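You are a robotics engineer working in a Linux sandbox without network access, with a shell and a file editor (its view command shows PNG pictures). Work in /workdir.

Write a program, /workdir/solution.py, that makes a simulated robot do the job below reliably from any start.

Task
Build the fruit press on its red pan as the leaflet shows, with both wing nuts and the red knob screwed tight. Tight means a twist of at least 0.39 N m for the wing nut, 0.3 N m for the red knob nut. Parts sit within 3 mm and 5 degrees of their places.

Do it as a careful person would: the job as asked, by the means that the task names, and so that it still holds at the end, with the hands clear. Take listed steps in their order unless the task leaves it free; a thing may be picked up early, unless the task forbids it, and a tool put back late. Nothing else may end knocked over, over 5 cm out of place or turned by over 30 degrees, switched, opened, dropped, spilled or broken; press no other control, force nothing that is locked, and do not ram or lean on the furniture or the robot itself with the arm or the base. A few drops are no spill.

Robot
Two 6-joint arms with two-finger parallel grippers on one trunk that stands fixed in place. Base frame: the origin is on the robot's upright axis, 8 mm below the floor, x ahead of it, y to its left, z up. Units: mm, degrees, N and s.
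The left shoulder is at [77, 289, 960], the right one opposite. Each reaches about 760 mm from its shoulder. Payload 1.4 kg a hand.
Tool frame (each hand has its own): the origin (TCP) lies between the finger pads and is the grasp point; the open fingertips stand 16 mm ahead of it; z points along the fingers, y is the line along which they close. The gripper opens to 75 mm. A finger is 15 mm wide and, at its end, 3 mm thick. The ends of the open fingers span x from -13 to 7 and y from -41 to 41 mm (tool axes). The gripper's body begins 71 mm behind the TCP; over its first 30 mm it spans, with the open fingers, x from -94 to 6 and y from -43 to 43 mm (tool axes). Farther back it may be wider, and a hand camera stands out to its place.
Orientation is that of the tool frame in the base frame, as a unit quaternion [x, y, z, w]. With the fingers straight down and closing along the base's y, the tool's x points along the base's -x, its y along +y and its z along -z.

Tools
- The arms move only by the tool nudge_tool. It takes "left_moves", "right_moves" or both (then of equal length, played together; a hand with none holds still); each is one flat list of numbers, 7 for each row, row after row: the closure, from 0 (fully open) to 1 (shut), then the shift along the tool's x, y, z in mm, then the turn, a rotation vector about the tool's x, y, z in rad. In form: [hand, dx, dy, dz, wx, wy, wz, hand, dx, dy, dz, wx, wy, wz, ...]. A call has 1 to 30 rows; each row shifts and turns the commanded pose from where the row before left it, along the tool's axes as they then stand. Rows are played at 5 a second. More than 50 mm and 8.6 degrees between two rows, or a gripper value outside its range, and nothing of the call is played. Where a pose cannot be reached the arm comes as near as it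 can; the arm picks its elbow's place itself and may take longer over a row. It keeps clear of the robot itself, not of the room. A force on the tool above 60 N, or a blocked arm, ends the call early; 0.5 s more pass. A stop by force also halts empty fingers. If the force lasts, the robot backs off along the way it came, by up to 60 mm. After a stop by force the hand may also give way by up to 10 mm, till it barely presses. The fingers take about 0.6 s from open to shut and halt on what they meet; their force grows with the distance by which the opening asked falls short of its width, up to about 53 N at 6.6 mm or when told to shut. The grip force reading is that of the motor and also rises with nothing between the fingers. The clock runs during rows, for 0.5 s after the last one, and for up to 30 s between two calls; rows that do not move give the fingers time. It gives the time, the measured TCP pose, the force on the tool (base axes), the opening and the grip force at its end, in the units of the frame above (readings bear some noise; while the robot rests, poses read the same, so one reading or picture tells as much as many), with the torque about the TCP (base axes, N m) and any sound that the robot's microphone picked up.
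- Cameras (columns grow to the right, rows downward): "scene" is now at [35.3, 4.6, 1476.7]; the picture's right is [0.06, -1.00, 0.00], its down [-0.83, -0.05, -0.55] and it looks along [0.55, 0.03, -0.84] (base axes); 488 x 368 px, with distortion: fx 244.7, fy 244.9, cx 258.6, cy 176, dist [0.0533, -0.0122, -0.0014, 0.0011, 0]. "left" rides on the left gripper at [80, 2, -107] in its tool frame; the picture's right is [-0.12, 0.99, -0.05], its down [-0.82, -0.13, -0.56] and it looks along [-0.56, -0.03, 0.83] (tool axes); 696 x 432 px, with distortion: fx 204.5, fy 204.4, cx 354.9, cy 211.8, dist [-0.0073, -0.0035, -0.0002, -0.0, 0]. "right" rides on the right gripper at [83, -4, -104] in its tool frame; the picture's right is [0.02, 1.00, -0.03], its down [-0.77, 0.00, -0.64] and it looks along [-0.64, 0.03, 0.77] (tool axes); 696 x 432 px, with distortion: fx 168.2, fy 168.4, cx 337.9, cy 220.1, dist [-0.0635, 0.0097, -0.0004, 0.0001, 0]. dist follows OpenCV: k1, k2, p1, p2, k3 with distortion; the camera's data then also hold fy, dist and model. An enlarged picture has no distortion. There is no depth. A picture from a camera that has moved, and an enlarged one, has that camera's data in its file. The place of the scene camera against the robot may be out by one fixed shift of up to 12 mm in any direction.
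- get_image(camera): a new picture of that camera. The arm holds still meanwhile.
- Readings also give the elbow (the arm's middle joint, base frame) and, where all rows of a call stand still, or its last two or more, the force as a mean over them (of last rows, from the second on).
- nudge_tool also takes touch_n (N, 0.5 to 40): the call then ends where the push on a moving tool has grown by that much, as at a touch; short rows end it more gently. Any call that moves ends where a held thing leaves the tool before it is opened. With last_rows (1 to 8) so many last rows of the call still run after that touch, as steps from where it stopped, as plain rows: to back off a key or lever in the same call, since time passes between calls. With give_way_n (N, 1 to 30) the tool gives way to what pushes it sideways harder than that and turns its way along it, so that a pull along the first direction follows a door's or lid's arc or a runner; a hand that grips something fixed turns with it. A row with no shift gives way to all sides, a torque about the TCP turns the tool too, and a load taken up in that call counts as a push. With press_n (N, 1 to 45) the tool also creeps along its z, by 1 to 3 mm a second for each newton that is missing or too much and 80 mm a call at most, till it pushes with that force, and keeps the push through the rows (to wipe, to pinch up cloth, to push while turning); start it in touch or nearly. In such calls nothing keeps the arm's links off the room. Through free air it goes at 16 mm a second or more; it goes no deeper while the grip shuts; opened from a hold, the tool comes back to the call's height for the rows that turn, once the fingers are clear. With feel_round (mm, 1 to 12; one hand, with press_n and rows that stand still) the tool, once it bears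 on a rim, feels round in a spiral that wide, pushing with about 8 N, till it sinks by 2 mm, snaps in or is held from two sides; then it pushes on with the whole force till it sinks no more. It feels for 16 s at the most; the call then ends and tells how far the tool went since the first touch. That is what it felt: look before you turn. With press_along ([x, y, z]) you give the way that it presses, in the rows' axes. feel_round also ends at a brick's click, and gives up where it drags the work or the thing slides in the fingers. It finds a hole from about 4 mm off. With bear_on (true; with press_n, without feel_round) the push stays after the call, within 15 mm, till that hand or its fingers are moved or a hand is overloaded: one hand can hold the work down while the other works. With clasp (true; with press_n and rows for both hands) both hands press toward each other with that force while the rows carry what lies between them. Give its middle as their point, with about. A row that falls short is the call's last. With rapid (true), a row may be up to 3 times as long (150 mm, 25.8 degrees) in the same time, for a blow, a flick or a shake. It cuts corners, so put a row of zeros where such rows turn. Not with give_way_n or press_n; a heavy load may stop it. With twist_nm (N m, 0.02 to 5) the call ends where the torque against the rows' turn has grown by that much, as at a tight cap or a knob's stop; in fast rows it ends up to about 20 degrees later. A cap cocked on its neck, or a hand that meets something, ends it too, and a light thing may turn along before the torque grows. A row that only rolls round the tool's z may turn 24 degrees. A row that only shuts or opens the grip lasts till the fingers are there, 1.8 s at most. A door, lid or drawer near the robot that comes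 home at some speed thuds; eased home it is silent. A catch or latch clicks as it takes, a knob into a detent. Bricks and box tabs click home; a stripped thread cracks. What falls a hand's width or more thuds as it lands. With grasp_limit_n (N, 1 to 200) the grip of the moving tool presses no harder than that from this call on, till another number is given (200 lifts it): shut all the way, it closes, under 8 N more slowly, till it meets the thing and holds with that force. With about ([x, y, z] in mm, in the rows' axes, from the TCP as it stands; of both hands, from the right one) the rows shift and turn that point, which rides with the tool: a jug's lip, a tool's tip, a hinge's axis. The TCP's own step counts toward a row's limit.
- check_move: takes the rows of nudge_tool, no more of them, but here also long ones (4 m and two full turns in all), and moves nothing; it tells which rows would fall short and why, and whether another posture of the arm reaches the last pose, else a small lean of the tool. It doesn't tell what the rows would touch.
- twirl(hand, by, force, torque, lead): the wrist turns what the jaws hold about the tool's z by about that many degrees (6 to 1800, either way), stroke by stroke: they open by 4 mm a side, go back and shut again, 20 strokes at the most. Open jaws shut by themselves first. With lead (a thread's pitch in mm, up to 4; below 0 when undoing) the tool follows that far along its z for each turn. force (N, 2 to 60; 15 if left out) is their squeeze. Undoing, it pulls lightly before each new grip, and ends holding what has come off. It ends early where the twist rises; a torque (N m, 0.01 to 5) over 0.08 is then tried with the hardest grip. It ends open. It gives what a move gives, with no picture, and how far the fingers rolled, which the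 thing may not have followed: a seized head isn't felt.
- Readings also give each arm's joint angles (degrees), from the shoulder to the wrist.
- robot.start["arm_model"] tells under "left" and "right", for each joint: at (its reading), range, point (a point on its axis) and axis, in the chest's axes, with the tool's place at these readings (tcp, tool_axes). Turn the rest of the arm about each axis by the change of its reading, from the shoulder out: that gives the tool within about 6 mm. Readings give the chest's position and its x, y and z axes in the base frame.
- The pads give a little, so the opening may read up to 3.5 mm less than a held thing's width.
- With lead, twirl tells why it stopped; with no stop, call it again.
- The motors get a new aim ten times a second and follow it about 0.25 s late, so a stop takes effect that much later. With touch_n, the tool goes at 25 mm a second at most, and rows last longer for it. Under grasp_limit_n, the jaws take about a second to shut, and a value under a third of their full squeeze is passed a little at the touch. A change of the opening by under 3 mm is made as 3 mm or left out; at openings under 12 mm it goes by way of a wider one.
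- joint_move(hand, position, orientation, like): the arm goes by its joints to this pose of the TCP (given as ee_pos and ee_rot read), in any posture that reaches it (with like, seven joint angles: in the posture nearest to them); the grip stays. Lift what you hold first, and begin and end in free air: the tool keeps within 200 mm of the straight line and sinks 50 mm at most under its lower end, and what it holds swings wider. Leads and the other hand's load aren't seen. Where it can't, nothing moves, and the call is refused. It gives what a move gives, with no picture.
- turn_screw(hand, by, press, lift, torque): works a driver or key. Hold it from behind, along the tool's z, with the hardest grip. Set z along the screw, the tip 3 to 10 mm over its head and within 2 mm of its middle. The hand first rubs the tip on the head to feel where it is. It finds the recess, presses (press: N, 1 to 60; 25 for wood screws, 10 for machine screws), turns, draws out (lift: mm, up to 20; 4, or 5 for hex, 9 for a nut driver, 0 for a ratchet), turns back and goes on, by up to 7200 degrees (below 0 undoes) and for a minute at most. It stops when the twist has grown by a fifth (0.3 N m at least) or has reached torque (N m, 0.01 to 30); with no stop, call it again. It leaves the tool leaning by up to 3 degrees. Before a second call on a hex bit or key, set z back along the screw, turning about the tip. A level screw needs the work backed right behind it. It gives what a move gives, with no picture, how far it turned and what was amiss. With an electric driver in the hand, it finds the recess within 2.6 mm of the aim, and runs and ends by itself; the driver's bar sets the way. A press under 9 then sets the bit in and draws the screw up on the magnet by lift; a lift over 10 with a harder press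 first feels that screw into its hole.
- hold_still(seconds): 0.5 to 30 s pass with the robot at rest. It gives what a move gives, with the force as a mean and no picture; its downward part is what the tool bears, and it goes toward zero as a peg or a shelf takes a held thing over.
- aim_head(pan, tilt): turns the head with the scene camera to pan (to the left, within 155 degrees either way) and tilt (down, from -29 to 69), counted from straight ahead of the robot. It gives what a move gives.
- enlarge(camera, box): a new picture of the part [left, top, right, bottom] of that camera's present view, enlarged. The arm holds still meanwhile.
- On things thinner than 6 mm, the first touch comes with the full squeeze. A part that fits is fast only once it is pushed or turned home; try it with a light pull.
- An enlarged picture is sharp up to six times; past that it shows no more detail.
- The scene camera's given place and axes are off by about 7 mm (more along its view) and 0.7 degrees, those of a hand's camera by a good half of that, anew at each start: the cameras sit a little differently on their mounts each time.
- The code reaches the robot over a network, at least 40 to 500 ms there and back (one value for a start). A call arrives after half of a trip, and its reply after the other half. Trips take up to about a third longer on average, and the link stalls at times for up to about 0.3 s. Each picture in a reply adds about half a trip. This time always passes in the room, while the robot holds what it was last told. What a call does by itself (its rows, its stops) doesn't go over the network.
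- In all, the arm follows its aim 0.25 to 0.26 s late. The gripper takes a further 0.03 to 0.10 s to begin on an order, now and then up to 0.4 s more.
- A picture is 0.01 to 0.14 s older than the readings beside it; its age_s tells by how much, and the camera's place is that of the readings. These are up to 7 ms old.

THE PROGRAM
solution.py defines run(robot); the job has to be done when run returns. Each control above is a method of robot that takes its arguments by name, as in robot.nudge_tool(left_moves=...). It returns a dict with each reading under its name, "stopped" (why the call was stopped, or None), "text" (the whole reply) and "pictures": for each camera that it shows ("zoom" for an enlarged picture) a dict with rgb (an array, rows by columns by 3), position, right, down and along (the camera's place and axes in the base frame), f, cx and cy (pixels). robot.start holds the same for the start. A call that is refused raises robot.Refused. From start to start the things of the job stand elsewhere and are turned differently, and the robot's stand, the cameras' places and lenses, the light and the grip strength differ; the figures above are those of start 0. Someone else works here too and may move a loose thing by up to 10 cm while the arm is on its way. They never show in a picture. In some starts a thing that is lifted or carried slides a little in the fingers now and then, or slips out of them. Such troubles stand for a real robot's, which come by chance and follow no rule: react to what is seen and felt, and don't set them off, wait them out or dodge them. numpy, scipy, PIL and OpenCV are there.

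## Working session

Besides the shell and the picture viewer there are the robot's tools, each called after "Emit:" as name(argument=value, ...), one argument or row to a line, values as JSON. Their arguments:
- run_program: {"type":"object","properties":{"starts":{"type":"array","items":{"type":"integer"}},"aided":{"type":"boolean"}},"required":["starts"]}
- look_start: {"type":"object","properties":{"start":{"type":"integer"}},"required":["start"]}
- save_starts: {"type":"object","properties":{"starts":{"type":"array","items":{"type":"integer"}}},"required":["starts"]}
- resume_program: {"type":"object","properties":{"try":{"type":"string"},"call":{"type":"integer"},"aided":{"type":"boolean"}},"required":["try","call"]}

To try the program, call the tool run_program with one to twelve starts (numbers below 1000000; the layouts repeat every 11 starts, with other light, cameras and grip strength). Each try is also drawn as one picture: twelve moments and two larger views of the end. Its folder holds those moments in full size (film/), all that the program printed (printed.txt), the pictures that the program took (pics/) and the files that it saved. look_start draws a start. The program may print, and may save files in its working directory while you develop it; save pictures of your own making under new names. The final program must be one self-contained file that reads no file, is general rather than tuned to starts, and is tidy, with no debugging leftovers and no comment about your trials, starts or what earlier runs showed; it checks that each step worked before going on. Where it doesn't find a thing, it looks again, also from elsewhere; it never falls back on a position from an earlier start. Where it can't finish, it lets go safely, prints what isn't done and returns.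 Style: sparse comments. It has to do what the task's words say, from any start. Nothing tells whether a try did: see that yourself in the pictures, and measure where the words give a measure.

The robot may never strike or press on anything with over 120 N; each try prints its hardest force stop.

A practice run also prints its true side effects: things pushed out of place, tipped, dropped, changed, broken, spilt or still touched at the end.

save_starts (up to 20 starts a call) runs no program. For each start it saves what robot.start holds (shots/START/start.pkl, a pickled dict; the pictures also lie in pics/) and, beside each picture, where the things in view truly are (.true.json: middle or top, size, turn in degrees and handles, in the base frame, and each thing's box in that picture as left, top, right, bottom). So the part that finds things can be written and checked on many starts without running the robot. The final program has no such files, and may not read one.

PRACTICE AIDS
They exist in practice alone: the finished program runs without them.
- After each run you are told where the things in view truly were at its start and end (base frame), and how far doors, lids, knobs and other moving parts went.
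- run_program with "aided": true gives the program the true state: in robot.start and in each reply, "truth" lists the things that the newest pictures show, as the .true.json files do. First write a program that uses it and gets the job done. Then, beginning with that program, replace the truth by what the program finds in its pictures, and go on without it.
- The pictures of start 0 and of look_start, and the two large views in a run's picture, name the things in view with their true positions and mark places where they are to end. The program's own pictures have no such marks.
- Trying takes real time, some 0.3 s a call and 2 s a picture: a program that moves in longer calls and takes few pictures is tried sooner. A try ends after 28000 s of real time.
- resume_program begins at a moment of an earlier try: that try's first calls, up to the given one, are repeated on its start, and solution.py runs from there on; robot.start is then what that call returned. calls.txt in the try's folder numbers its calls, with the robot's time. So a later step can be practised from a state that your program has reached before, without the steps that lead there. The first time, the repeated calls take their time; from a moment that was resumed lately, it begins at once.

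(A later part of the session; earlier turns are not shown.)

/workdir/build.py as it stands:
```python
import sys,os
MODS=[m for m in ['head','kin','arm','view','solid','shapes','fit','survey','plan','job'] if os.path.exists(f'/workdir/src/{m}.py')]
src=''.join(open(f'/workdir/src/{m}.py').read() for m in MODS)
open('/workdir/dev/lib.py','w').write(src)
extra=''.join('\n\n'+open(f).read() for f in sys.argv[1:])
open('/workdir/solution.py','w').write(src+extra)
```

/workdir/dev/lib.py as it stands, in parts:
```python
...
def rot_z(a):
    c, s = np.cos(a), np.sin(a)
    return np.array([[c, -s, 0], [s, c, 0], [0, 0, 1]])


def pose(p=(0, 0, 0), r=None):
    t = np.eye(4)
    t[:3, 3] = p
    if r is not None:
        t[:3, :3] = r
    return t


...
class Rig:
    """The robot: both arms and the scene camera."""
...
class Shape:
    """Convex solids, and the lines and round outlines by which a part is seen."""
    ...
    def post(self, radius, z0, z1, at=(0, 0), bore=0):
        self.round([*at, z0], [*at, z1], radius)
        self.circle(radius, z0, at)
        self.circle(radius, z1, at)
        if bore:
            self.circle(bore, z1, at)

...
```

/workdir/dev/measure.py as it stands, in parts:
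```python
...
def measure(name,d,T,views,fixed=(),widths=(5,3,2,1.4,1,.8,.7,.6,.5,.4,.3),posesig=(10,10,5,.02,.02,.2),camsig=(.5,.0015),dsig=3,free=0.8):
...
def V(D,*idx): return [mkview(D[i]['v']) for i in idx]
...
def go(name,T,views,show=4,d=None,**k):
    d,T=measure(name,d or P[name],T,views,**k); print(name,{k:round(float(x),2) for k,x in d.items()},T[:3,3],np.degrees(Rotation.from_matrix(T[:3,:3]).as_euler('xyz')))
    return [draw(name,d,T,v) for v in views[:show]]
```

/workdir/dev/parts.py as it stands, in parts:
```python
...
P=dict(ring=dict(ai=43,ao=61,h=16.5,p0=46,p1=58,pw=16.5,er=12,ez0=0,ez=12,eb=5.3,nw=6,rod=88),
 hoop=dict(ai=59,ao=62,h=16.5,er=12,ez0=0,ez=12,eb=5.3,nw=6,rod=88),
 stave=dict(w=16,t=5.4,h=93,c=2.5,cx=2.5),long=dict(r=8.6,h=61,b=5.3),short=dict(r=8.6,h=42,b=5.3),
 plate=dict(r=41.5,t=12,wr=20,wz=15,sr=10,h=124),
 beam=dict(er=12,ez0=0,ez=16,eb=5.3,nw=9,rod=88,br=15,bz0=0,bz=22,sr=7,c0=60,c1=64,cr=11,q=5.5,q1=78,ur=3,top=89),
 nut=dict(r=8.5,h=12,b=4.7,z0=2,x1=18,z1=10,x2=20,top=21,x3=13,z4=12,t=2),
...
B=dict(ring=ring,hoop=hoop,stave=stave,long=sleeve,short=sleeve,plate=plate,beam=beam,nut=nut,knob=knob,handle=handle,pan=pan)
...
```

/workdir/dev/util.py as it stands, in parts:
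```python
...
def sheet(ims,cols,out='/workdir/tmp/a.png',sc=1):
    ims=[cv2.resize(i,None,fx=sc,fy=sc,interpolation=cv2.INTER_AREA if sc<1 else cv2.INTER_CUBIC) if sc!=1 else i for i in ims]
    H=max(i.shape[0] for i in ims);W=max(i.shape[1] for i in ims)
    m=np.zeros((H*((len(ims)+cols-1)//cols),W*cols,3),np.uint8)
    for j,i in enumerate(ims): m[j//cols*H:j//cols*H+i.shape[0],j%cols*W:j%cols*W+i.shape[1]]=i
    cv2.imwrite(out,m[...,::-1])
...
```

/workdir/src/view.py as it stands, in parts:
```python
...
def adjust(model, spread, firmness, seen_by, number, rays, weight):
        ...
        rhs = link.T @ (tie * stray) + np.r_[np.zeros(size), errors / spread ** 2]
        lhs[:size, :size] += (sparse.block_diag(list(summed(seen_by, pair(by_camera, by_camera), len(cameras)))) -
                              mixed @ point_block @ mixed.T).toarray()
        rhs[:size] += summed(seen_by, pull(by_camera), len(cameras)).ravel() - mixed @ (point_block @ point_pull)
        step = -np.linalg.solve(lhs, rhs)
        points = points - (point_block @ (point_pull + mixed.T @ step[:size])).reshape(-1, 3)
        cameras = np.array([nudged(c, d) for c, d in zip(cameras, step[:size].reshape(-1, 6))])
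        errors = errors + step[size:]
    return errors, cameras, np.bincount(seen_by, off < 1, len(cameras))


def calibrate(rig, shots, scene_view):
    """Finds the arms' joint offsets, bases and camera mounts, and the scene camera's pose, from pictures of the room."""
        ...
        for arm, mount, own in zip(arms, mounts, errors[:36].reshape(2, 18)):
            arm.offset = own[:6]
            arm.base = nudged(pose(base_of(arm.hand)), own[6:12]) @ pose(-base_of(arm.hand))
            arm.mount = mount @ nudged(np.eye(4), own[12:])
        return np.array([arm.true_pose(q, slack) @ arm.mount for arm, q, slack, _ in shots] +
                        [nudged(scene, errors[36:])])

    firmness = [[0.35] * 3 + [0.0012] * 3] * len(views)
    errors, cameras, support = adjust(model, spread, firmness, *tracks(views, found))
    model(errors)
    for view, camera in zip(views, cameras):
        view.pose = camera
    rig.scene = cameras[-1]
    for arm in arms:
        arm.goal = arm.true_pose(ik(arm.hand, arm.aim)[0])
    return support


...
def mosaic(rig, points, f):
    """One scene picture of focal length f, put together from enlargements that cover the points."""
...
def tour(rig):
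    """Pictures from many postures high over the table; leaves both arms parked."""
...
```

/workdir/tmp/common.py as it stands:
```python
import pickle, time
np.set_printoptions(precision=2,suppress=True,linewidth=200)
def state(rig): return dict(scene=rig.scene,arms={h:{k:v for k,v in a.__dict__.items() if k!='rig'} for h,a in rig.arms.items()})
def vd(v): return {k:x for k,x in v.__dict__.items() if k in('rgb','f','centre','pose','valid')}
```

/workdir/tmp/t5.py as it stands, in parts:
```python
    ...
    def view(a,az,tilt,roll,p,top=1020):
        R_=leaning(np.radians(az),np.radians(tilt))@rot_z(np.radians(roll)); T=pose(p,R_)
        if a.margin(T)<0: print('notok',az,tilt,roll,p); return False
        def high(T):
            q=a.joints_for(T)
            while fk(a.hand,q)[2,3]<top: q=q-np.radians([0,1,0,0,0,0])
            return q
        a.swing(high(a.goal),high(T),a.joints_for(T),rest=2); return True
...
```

View /workdir/tmp/a.png

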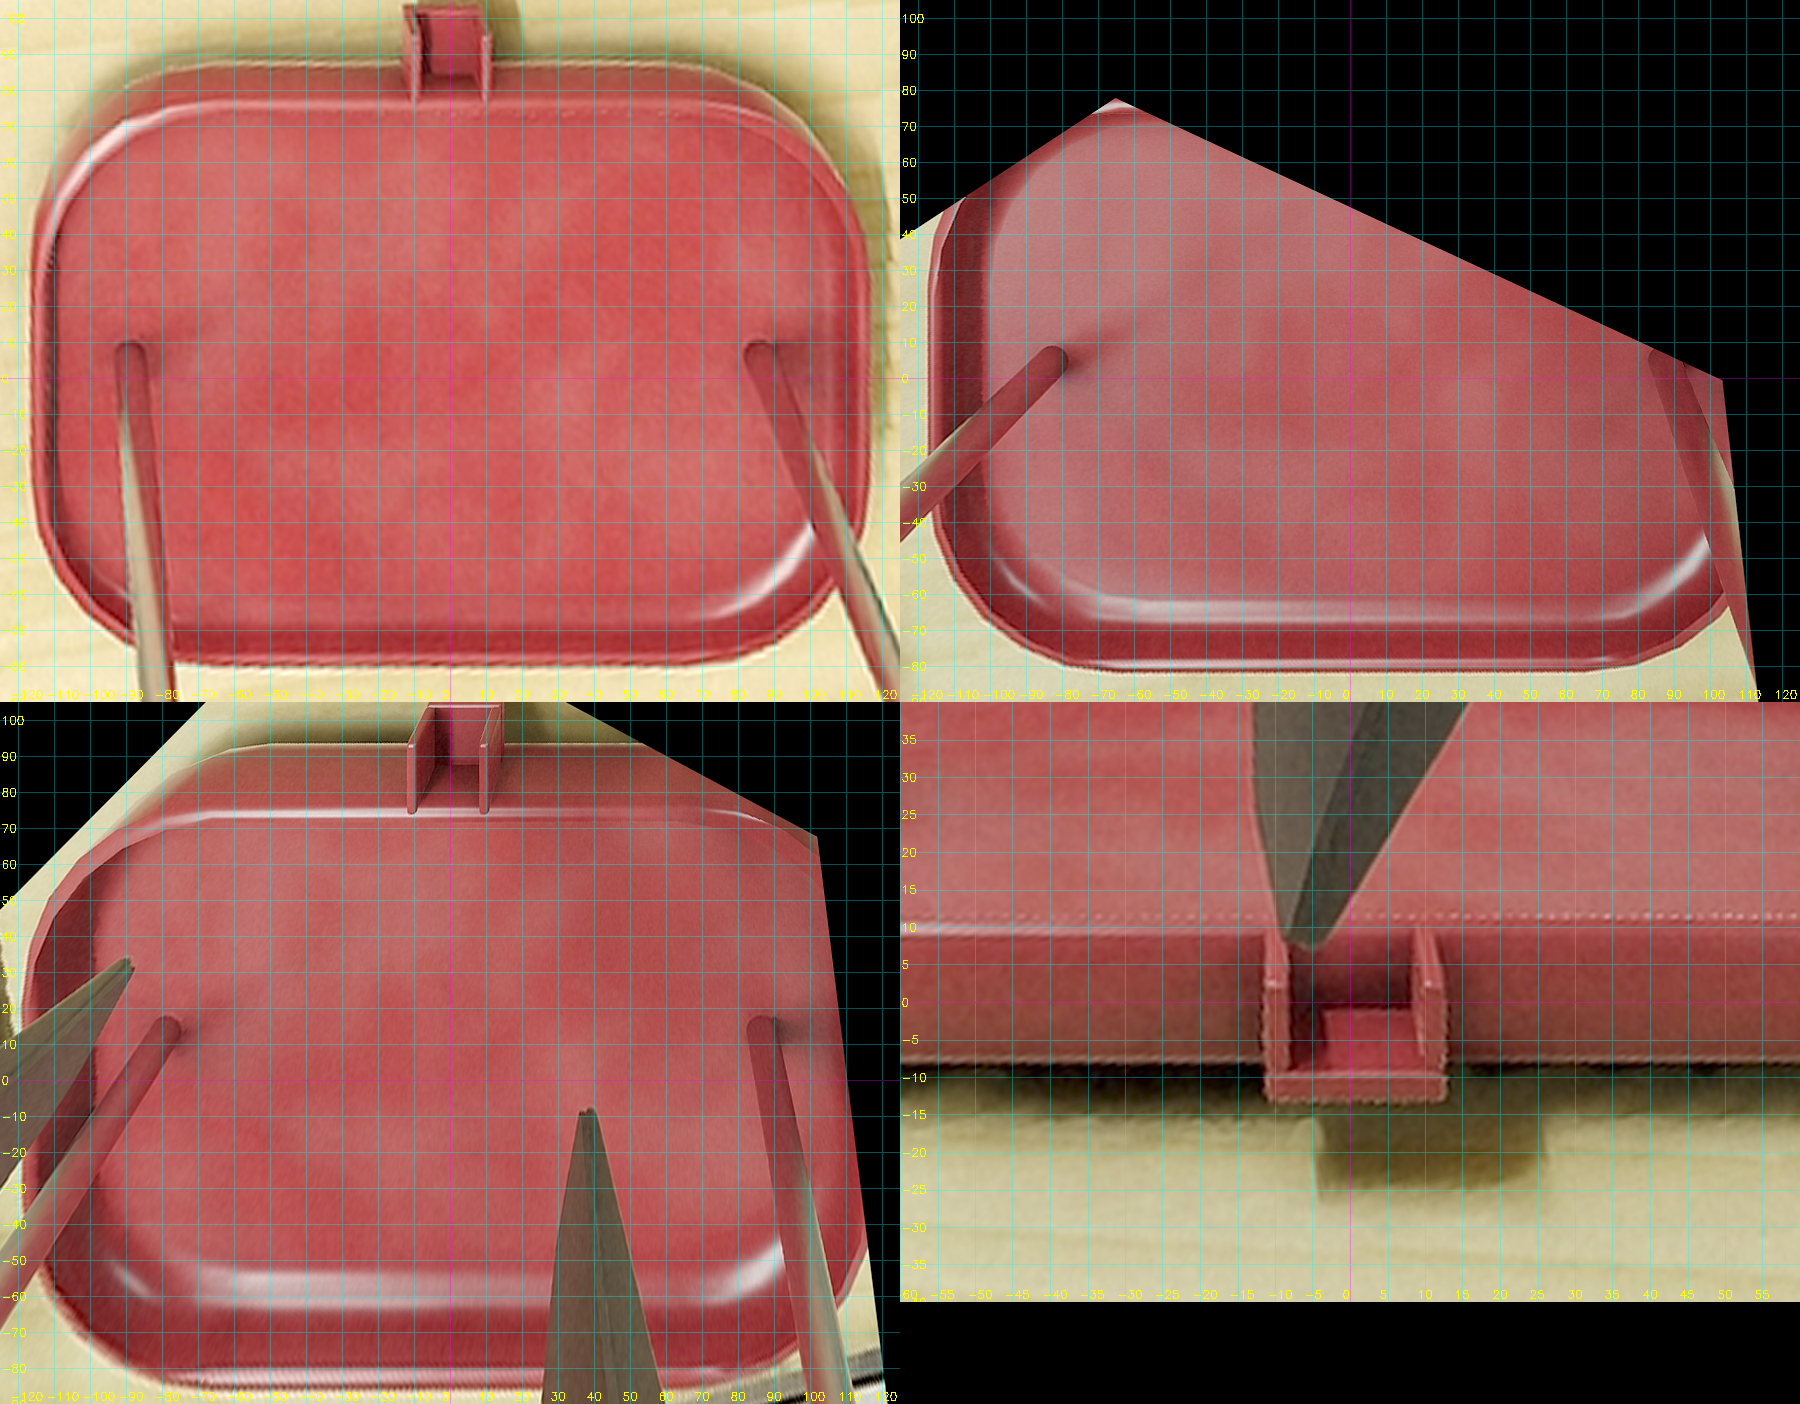

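View /workdir/tmp/b.png

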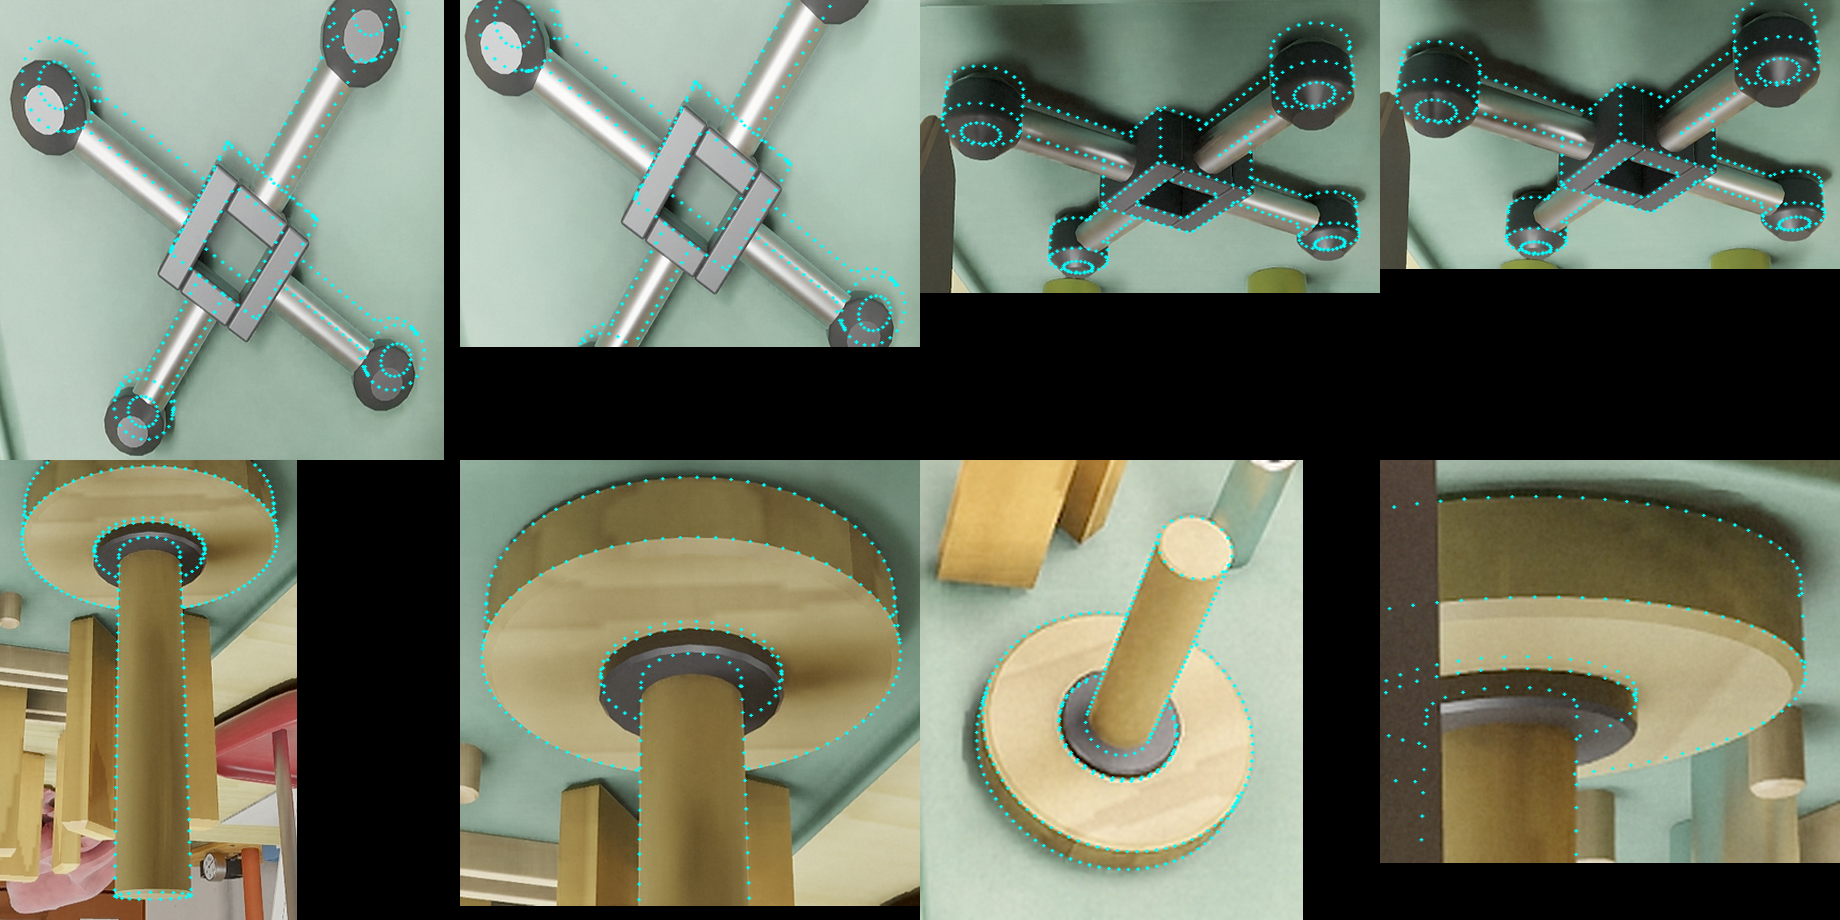

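```bash
cd /workdir && cat > tmp/g.py <<'E'
import sys; sys.path.insert(0,'/workdir/dev')
from measure import *
ps=(8,8,3,.01,.01,.2)
R=Rotation.from_euler('xyz',[0,.9,0],degrees=True).as_matrix()
P['handle'].update(o=11.7,i=6.5,h=12.4,sz=6.6,R=43.3,k0=3.5,k1=11,kt=14.5,kr=7.15,sr=3.7,tr=3.6)
fx=list(P['handle'])
for vs in ([44],[46],[22],[44,22],[46,22],[44,46,22]):
    d,T=measure('handle',P['handle'],pose([383,-288,751],R@rot_z(np.radians(56.3))),V(D8,*vs),fixed=fx,posesig=(8,8,5,.004,.004,.2),camsig=(.01,1e-5),widths=(2,2,1.4,1,.7,.5,.4)); print(vs,T[:3,3])
ims=go('handle',pose([383,-288,750],R@rot_z(np.radians(56.3))),V(D8,44,45,46,47,22),posesig=ps,show=4,free=.8,widths=(2,2,1.4,1,.7,.5,.4,.3),camsig=(1,.003))
P['pan'].update(a=115,b=77.3,r=49,rim=10.3,t=2.5,z0=-8,top=163.5,th=145.4,rod=88.6,rr=4.6)
T=pose([571.08,81.19,760.89],Rotation.from_euler('xyz',[.9,-.02,83.43],degrees=True).as_matrix())
ims+=go('pan',T,V(D8,41,42,22,36,38,39,40),widths=(1,1,1,.7,.7,.5,.4),free=1,show=4)
P['plate'].update(r=42.2,t=13.2,wr=18.4,wz=18,h=123.6,sr=10.25)
import parts
def plate(d):
    s=Shape(); s.post(d.r,0,d.t); s.post(d.wr,d.w0,d.wz); s.post(d.sr,d.wz+.3,d.h); return s
B['plate']=plate; P['plate']['w0']=14.6
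ims+=go('plate',pose([400.7,-159,750.5],R),V(D8,49,50,22,30,37),posesig=ps,show=4,free=1,widths=(1,1,1,.7,.7,.5,.4))
sheet(ims,4)
E
time python3 tmp/g.py
```

```text
[44] [ 382.23 -289.63  753.19]
[46] [ 380.16 -289.15  751.95]
[22] [ 378.51 -285.78  758.88]
[44, 22] [ 382.47 -289.41  751.11]
[46, 22] [ 382.26 -289.06  750.88]
[44, 46, 22] [ 382.4  -289.3   750.86]
handle {'o': 11.9, 'i': 6.64, 'h': 12.45, 'sz': 7.15, 'R': 43.86, 'kr': 7.28, 'sr': 4.13, 'k0': 3.61, 'k1': 10.99, 'tr': 3.69, 'kt': 14.67} [ 382.45 -289.4   750.42] [ 0.86  0.39 56.06]
pan {'a': 116.18, 'b': 77.16, 'r': 51.14, 'rim': 10.58, 't': 3.32, 'z0': -7.0, 'rr': 4.59, 'top': 164.01, 'rod': 88.51, 'th': 146.38} [571.58  81.47 760.15] [ 0.39 -0.1  83.64]
plate {'r': 42.14, 't': 13.2, 'wr': 18.56, 'wz': 18.71, 'sr': 10.18, 'h': 121.82, 'w0': 14.95} [ 400.83 -159.17  750.49] [ 0.04  0.68 -0.22]
real	0m4.907s
user	0m5.897s
sys	0m0.259s
```

View /workdir/tmp/a.png

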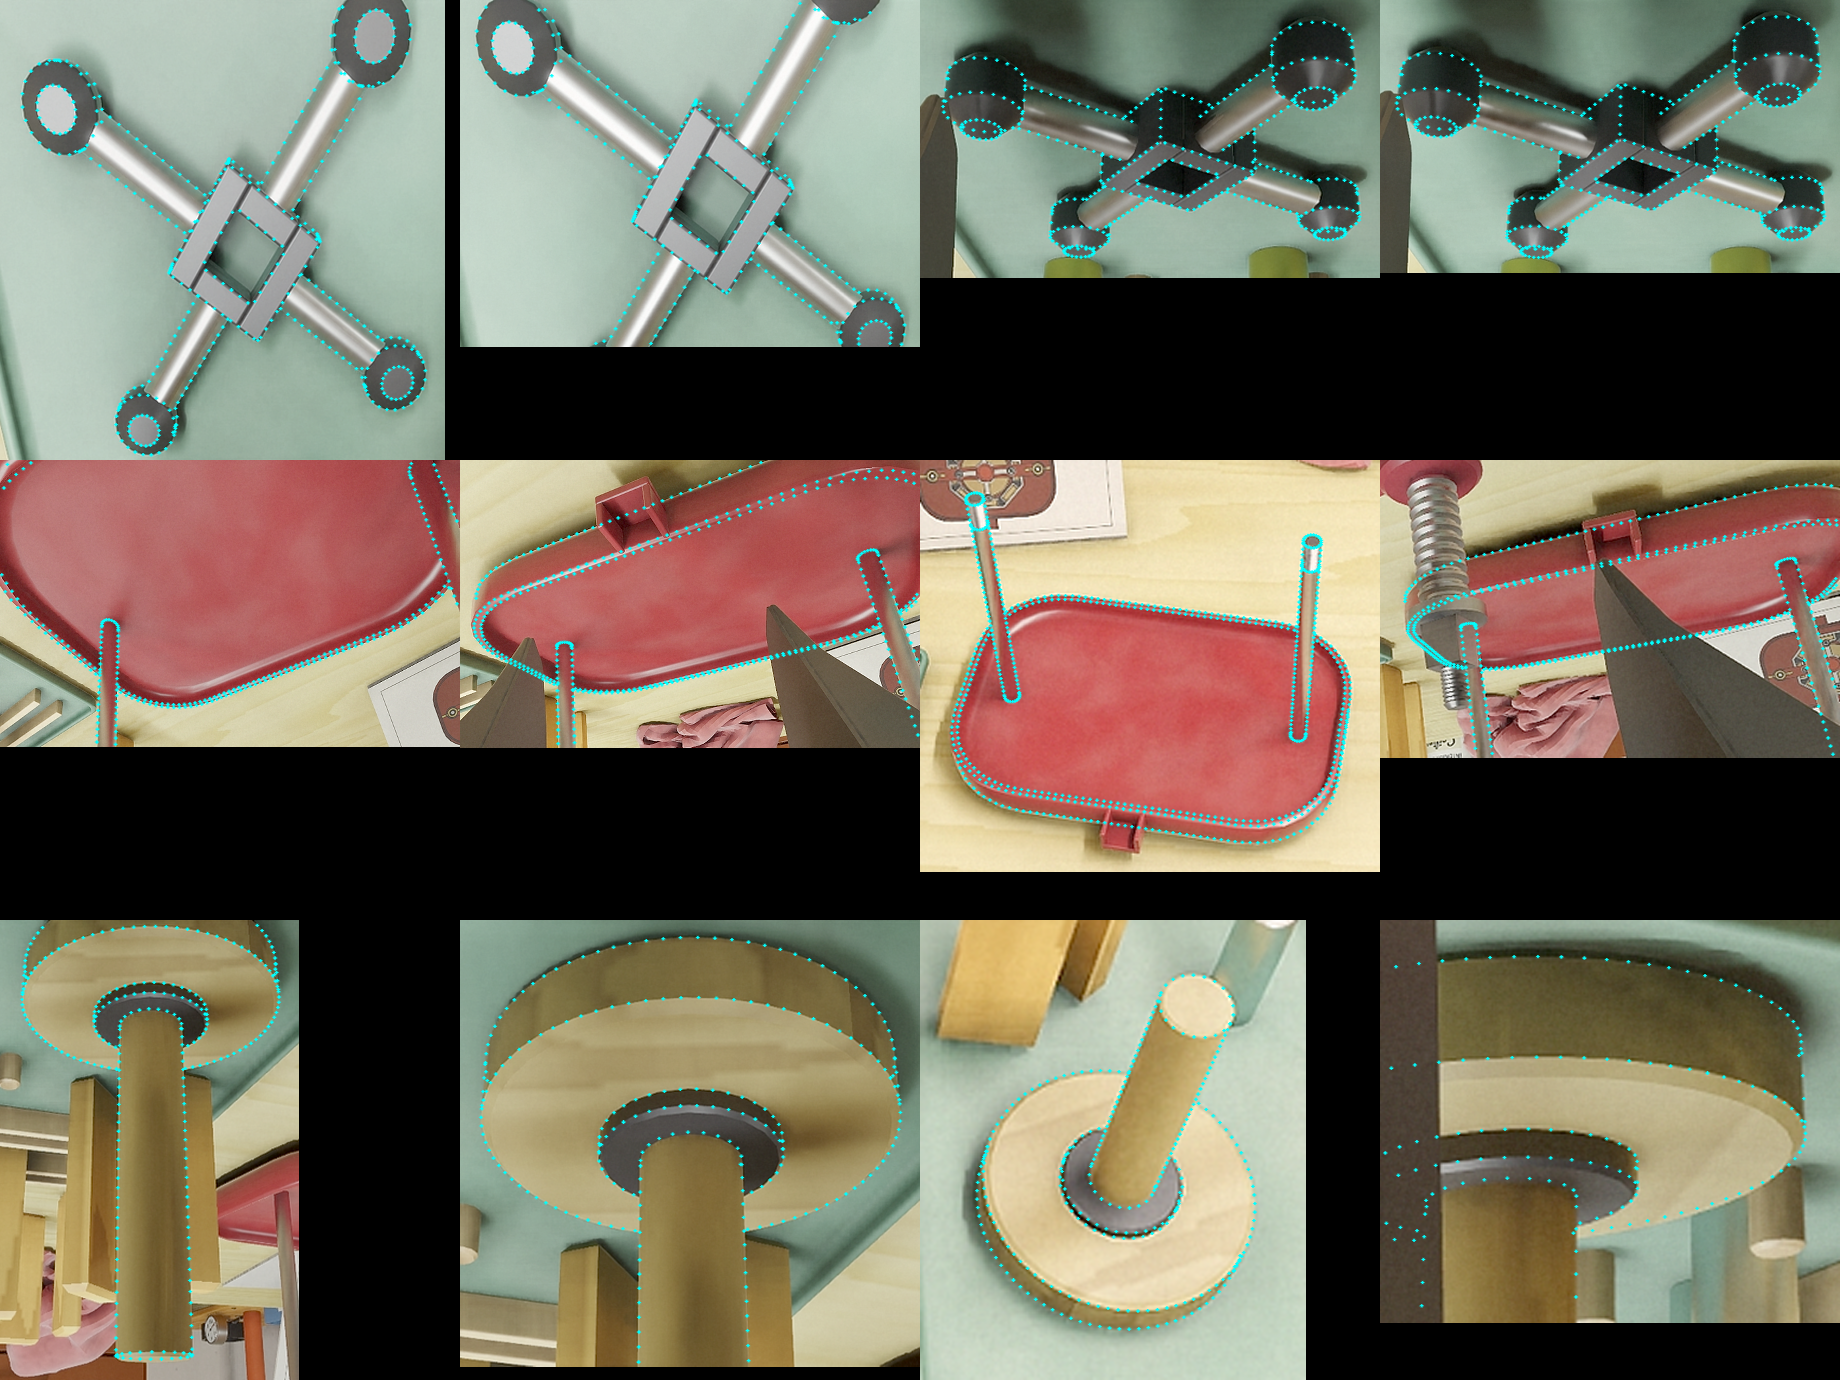

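```bash
cd /workdir
python3 - <<'E'
import json,glob,numpy as np
P=[]
for s in range(11):
    for f in glob.glob(f'/workdir/shots/{s}/pics/*.true.json'):
        P+=[t['centre'] for t in json.load(open(f))['things']]
P=np.array(P); print(P.min(0),P.max(0))
s=open('/workdir/src/view.py').read()
s=s.replace("    return errors, cameras, np.bincount(seen_by, off < 1, len(cameras))","    firm = (np.bincount(number, off < 1) >= 3) & (np.bincount(number, off > 1.5) == 0)\n    return errors, cameras, points[firm]")
s=s.replace("errors, cameras, support = adjust","errors, cameras, cloud = adjust").replace("    return support","    return cloud")
open('/workdir/src/view.py','w').write(s)
E
cat > tmp/t6.py <<'E'
def run(robot):
    t=time.time(); rig=Rig(robot); shots=tour(rig)
    sv=mosaic(rig,np.array([[x,y,z] for x in (230,850) for y in (-540,620) for z in (730,830)]),950)
    t1=time.time(); cloud=calibrate(rig,shots,sv); print(len(cloud),sv.rgb.shape,int(t1-t),int(time.time()-t1))
    pickle.dump(dict(views=[dict(h=s[0].hand,q=s[1],slack=s[2],v=vd(s[3])) for s in shots],scene=vd(sv),cloud=cloud,state=state(rig),start=robot.start),open('data.pkl','wb'))
E
python3 build.py tmp/common.py tmp/t6.py; df -h /workdir | tail -1
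```

```text
[ 207. -573.  744.] [795. 441. 843.]
/dev/vda        252G  2.1G   80G   3% /
```

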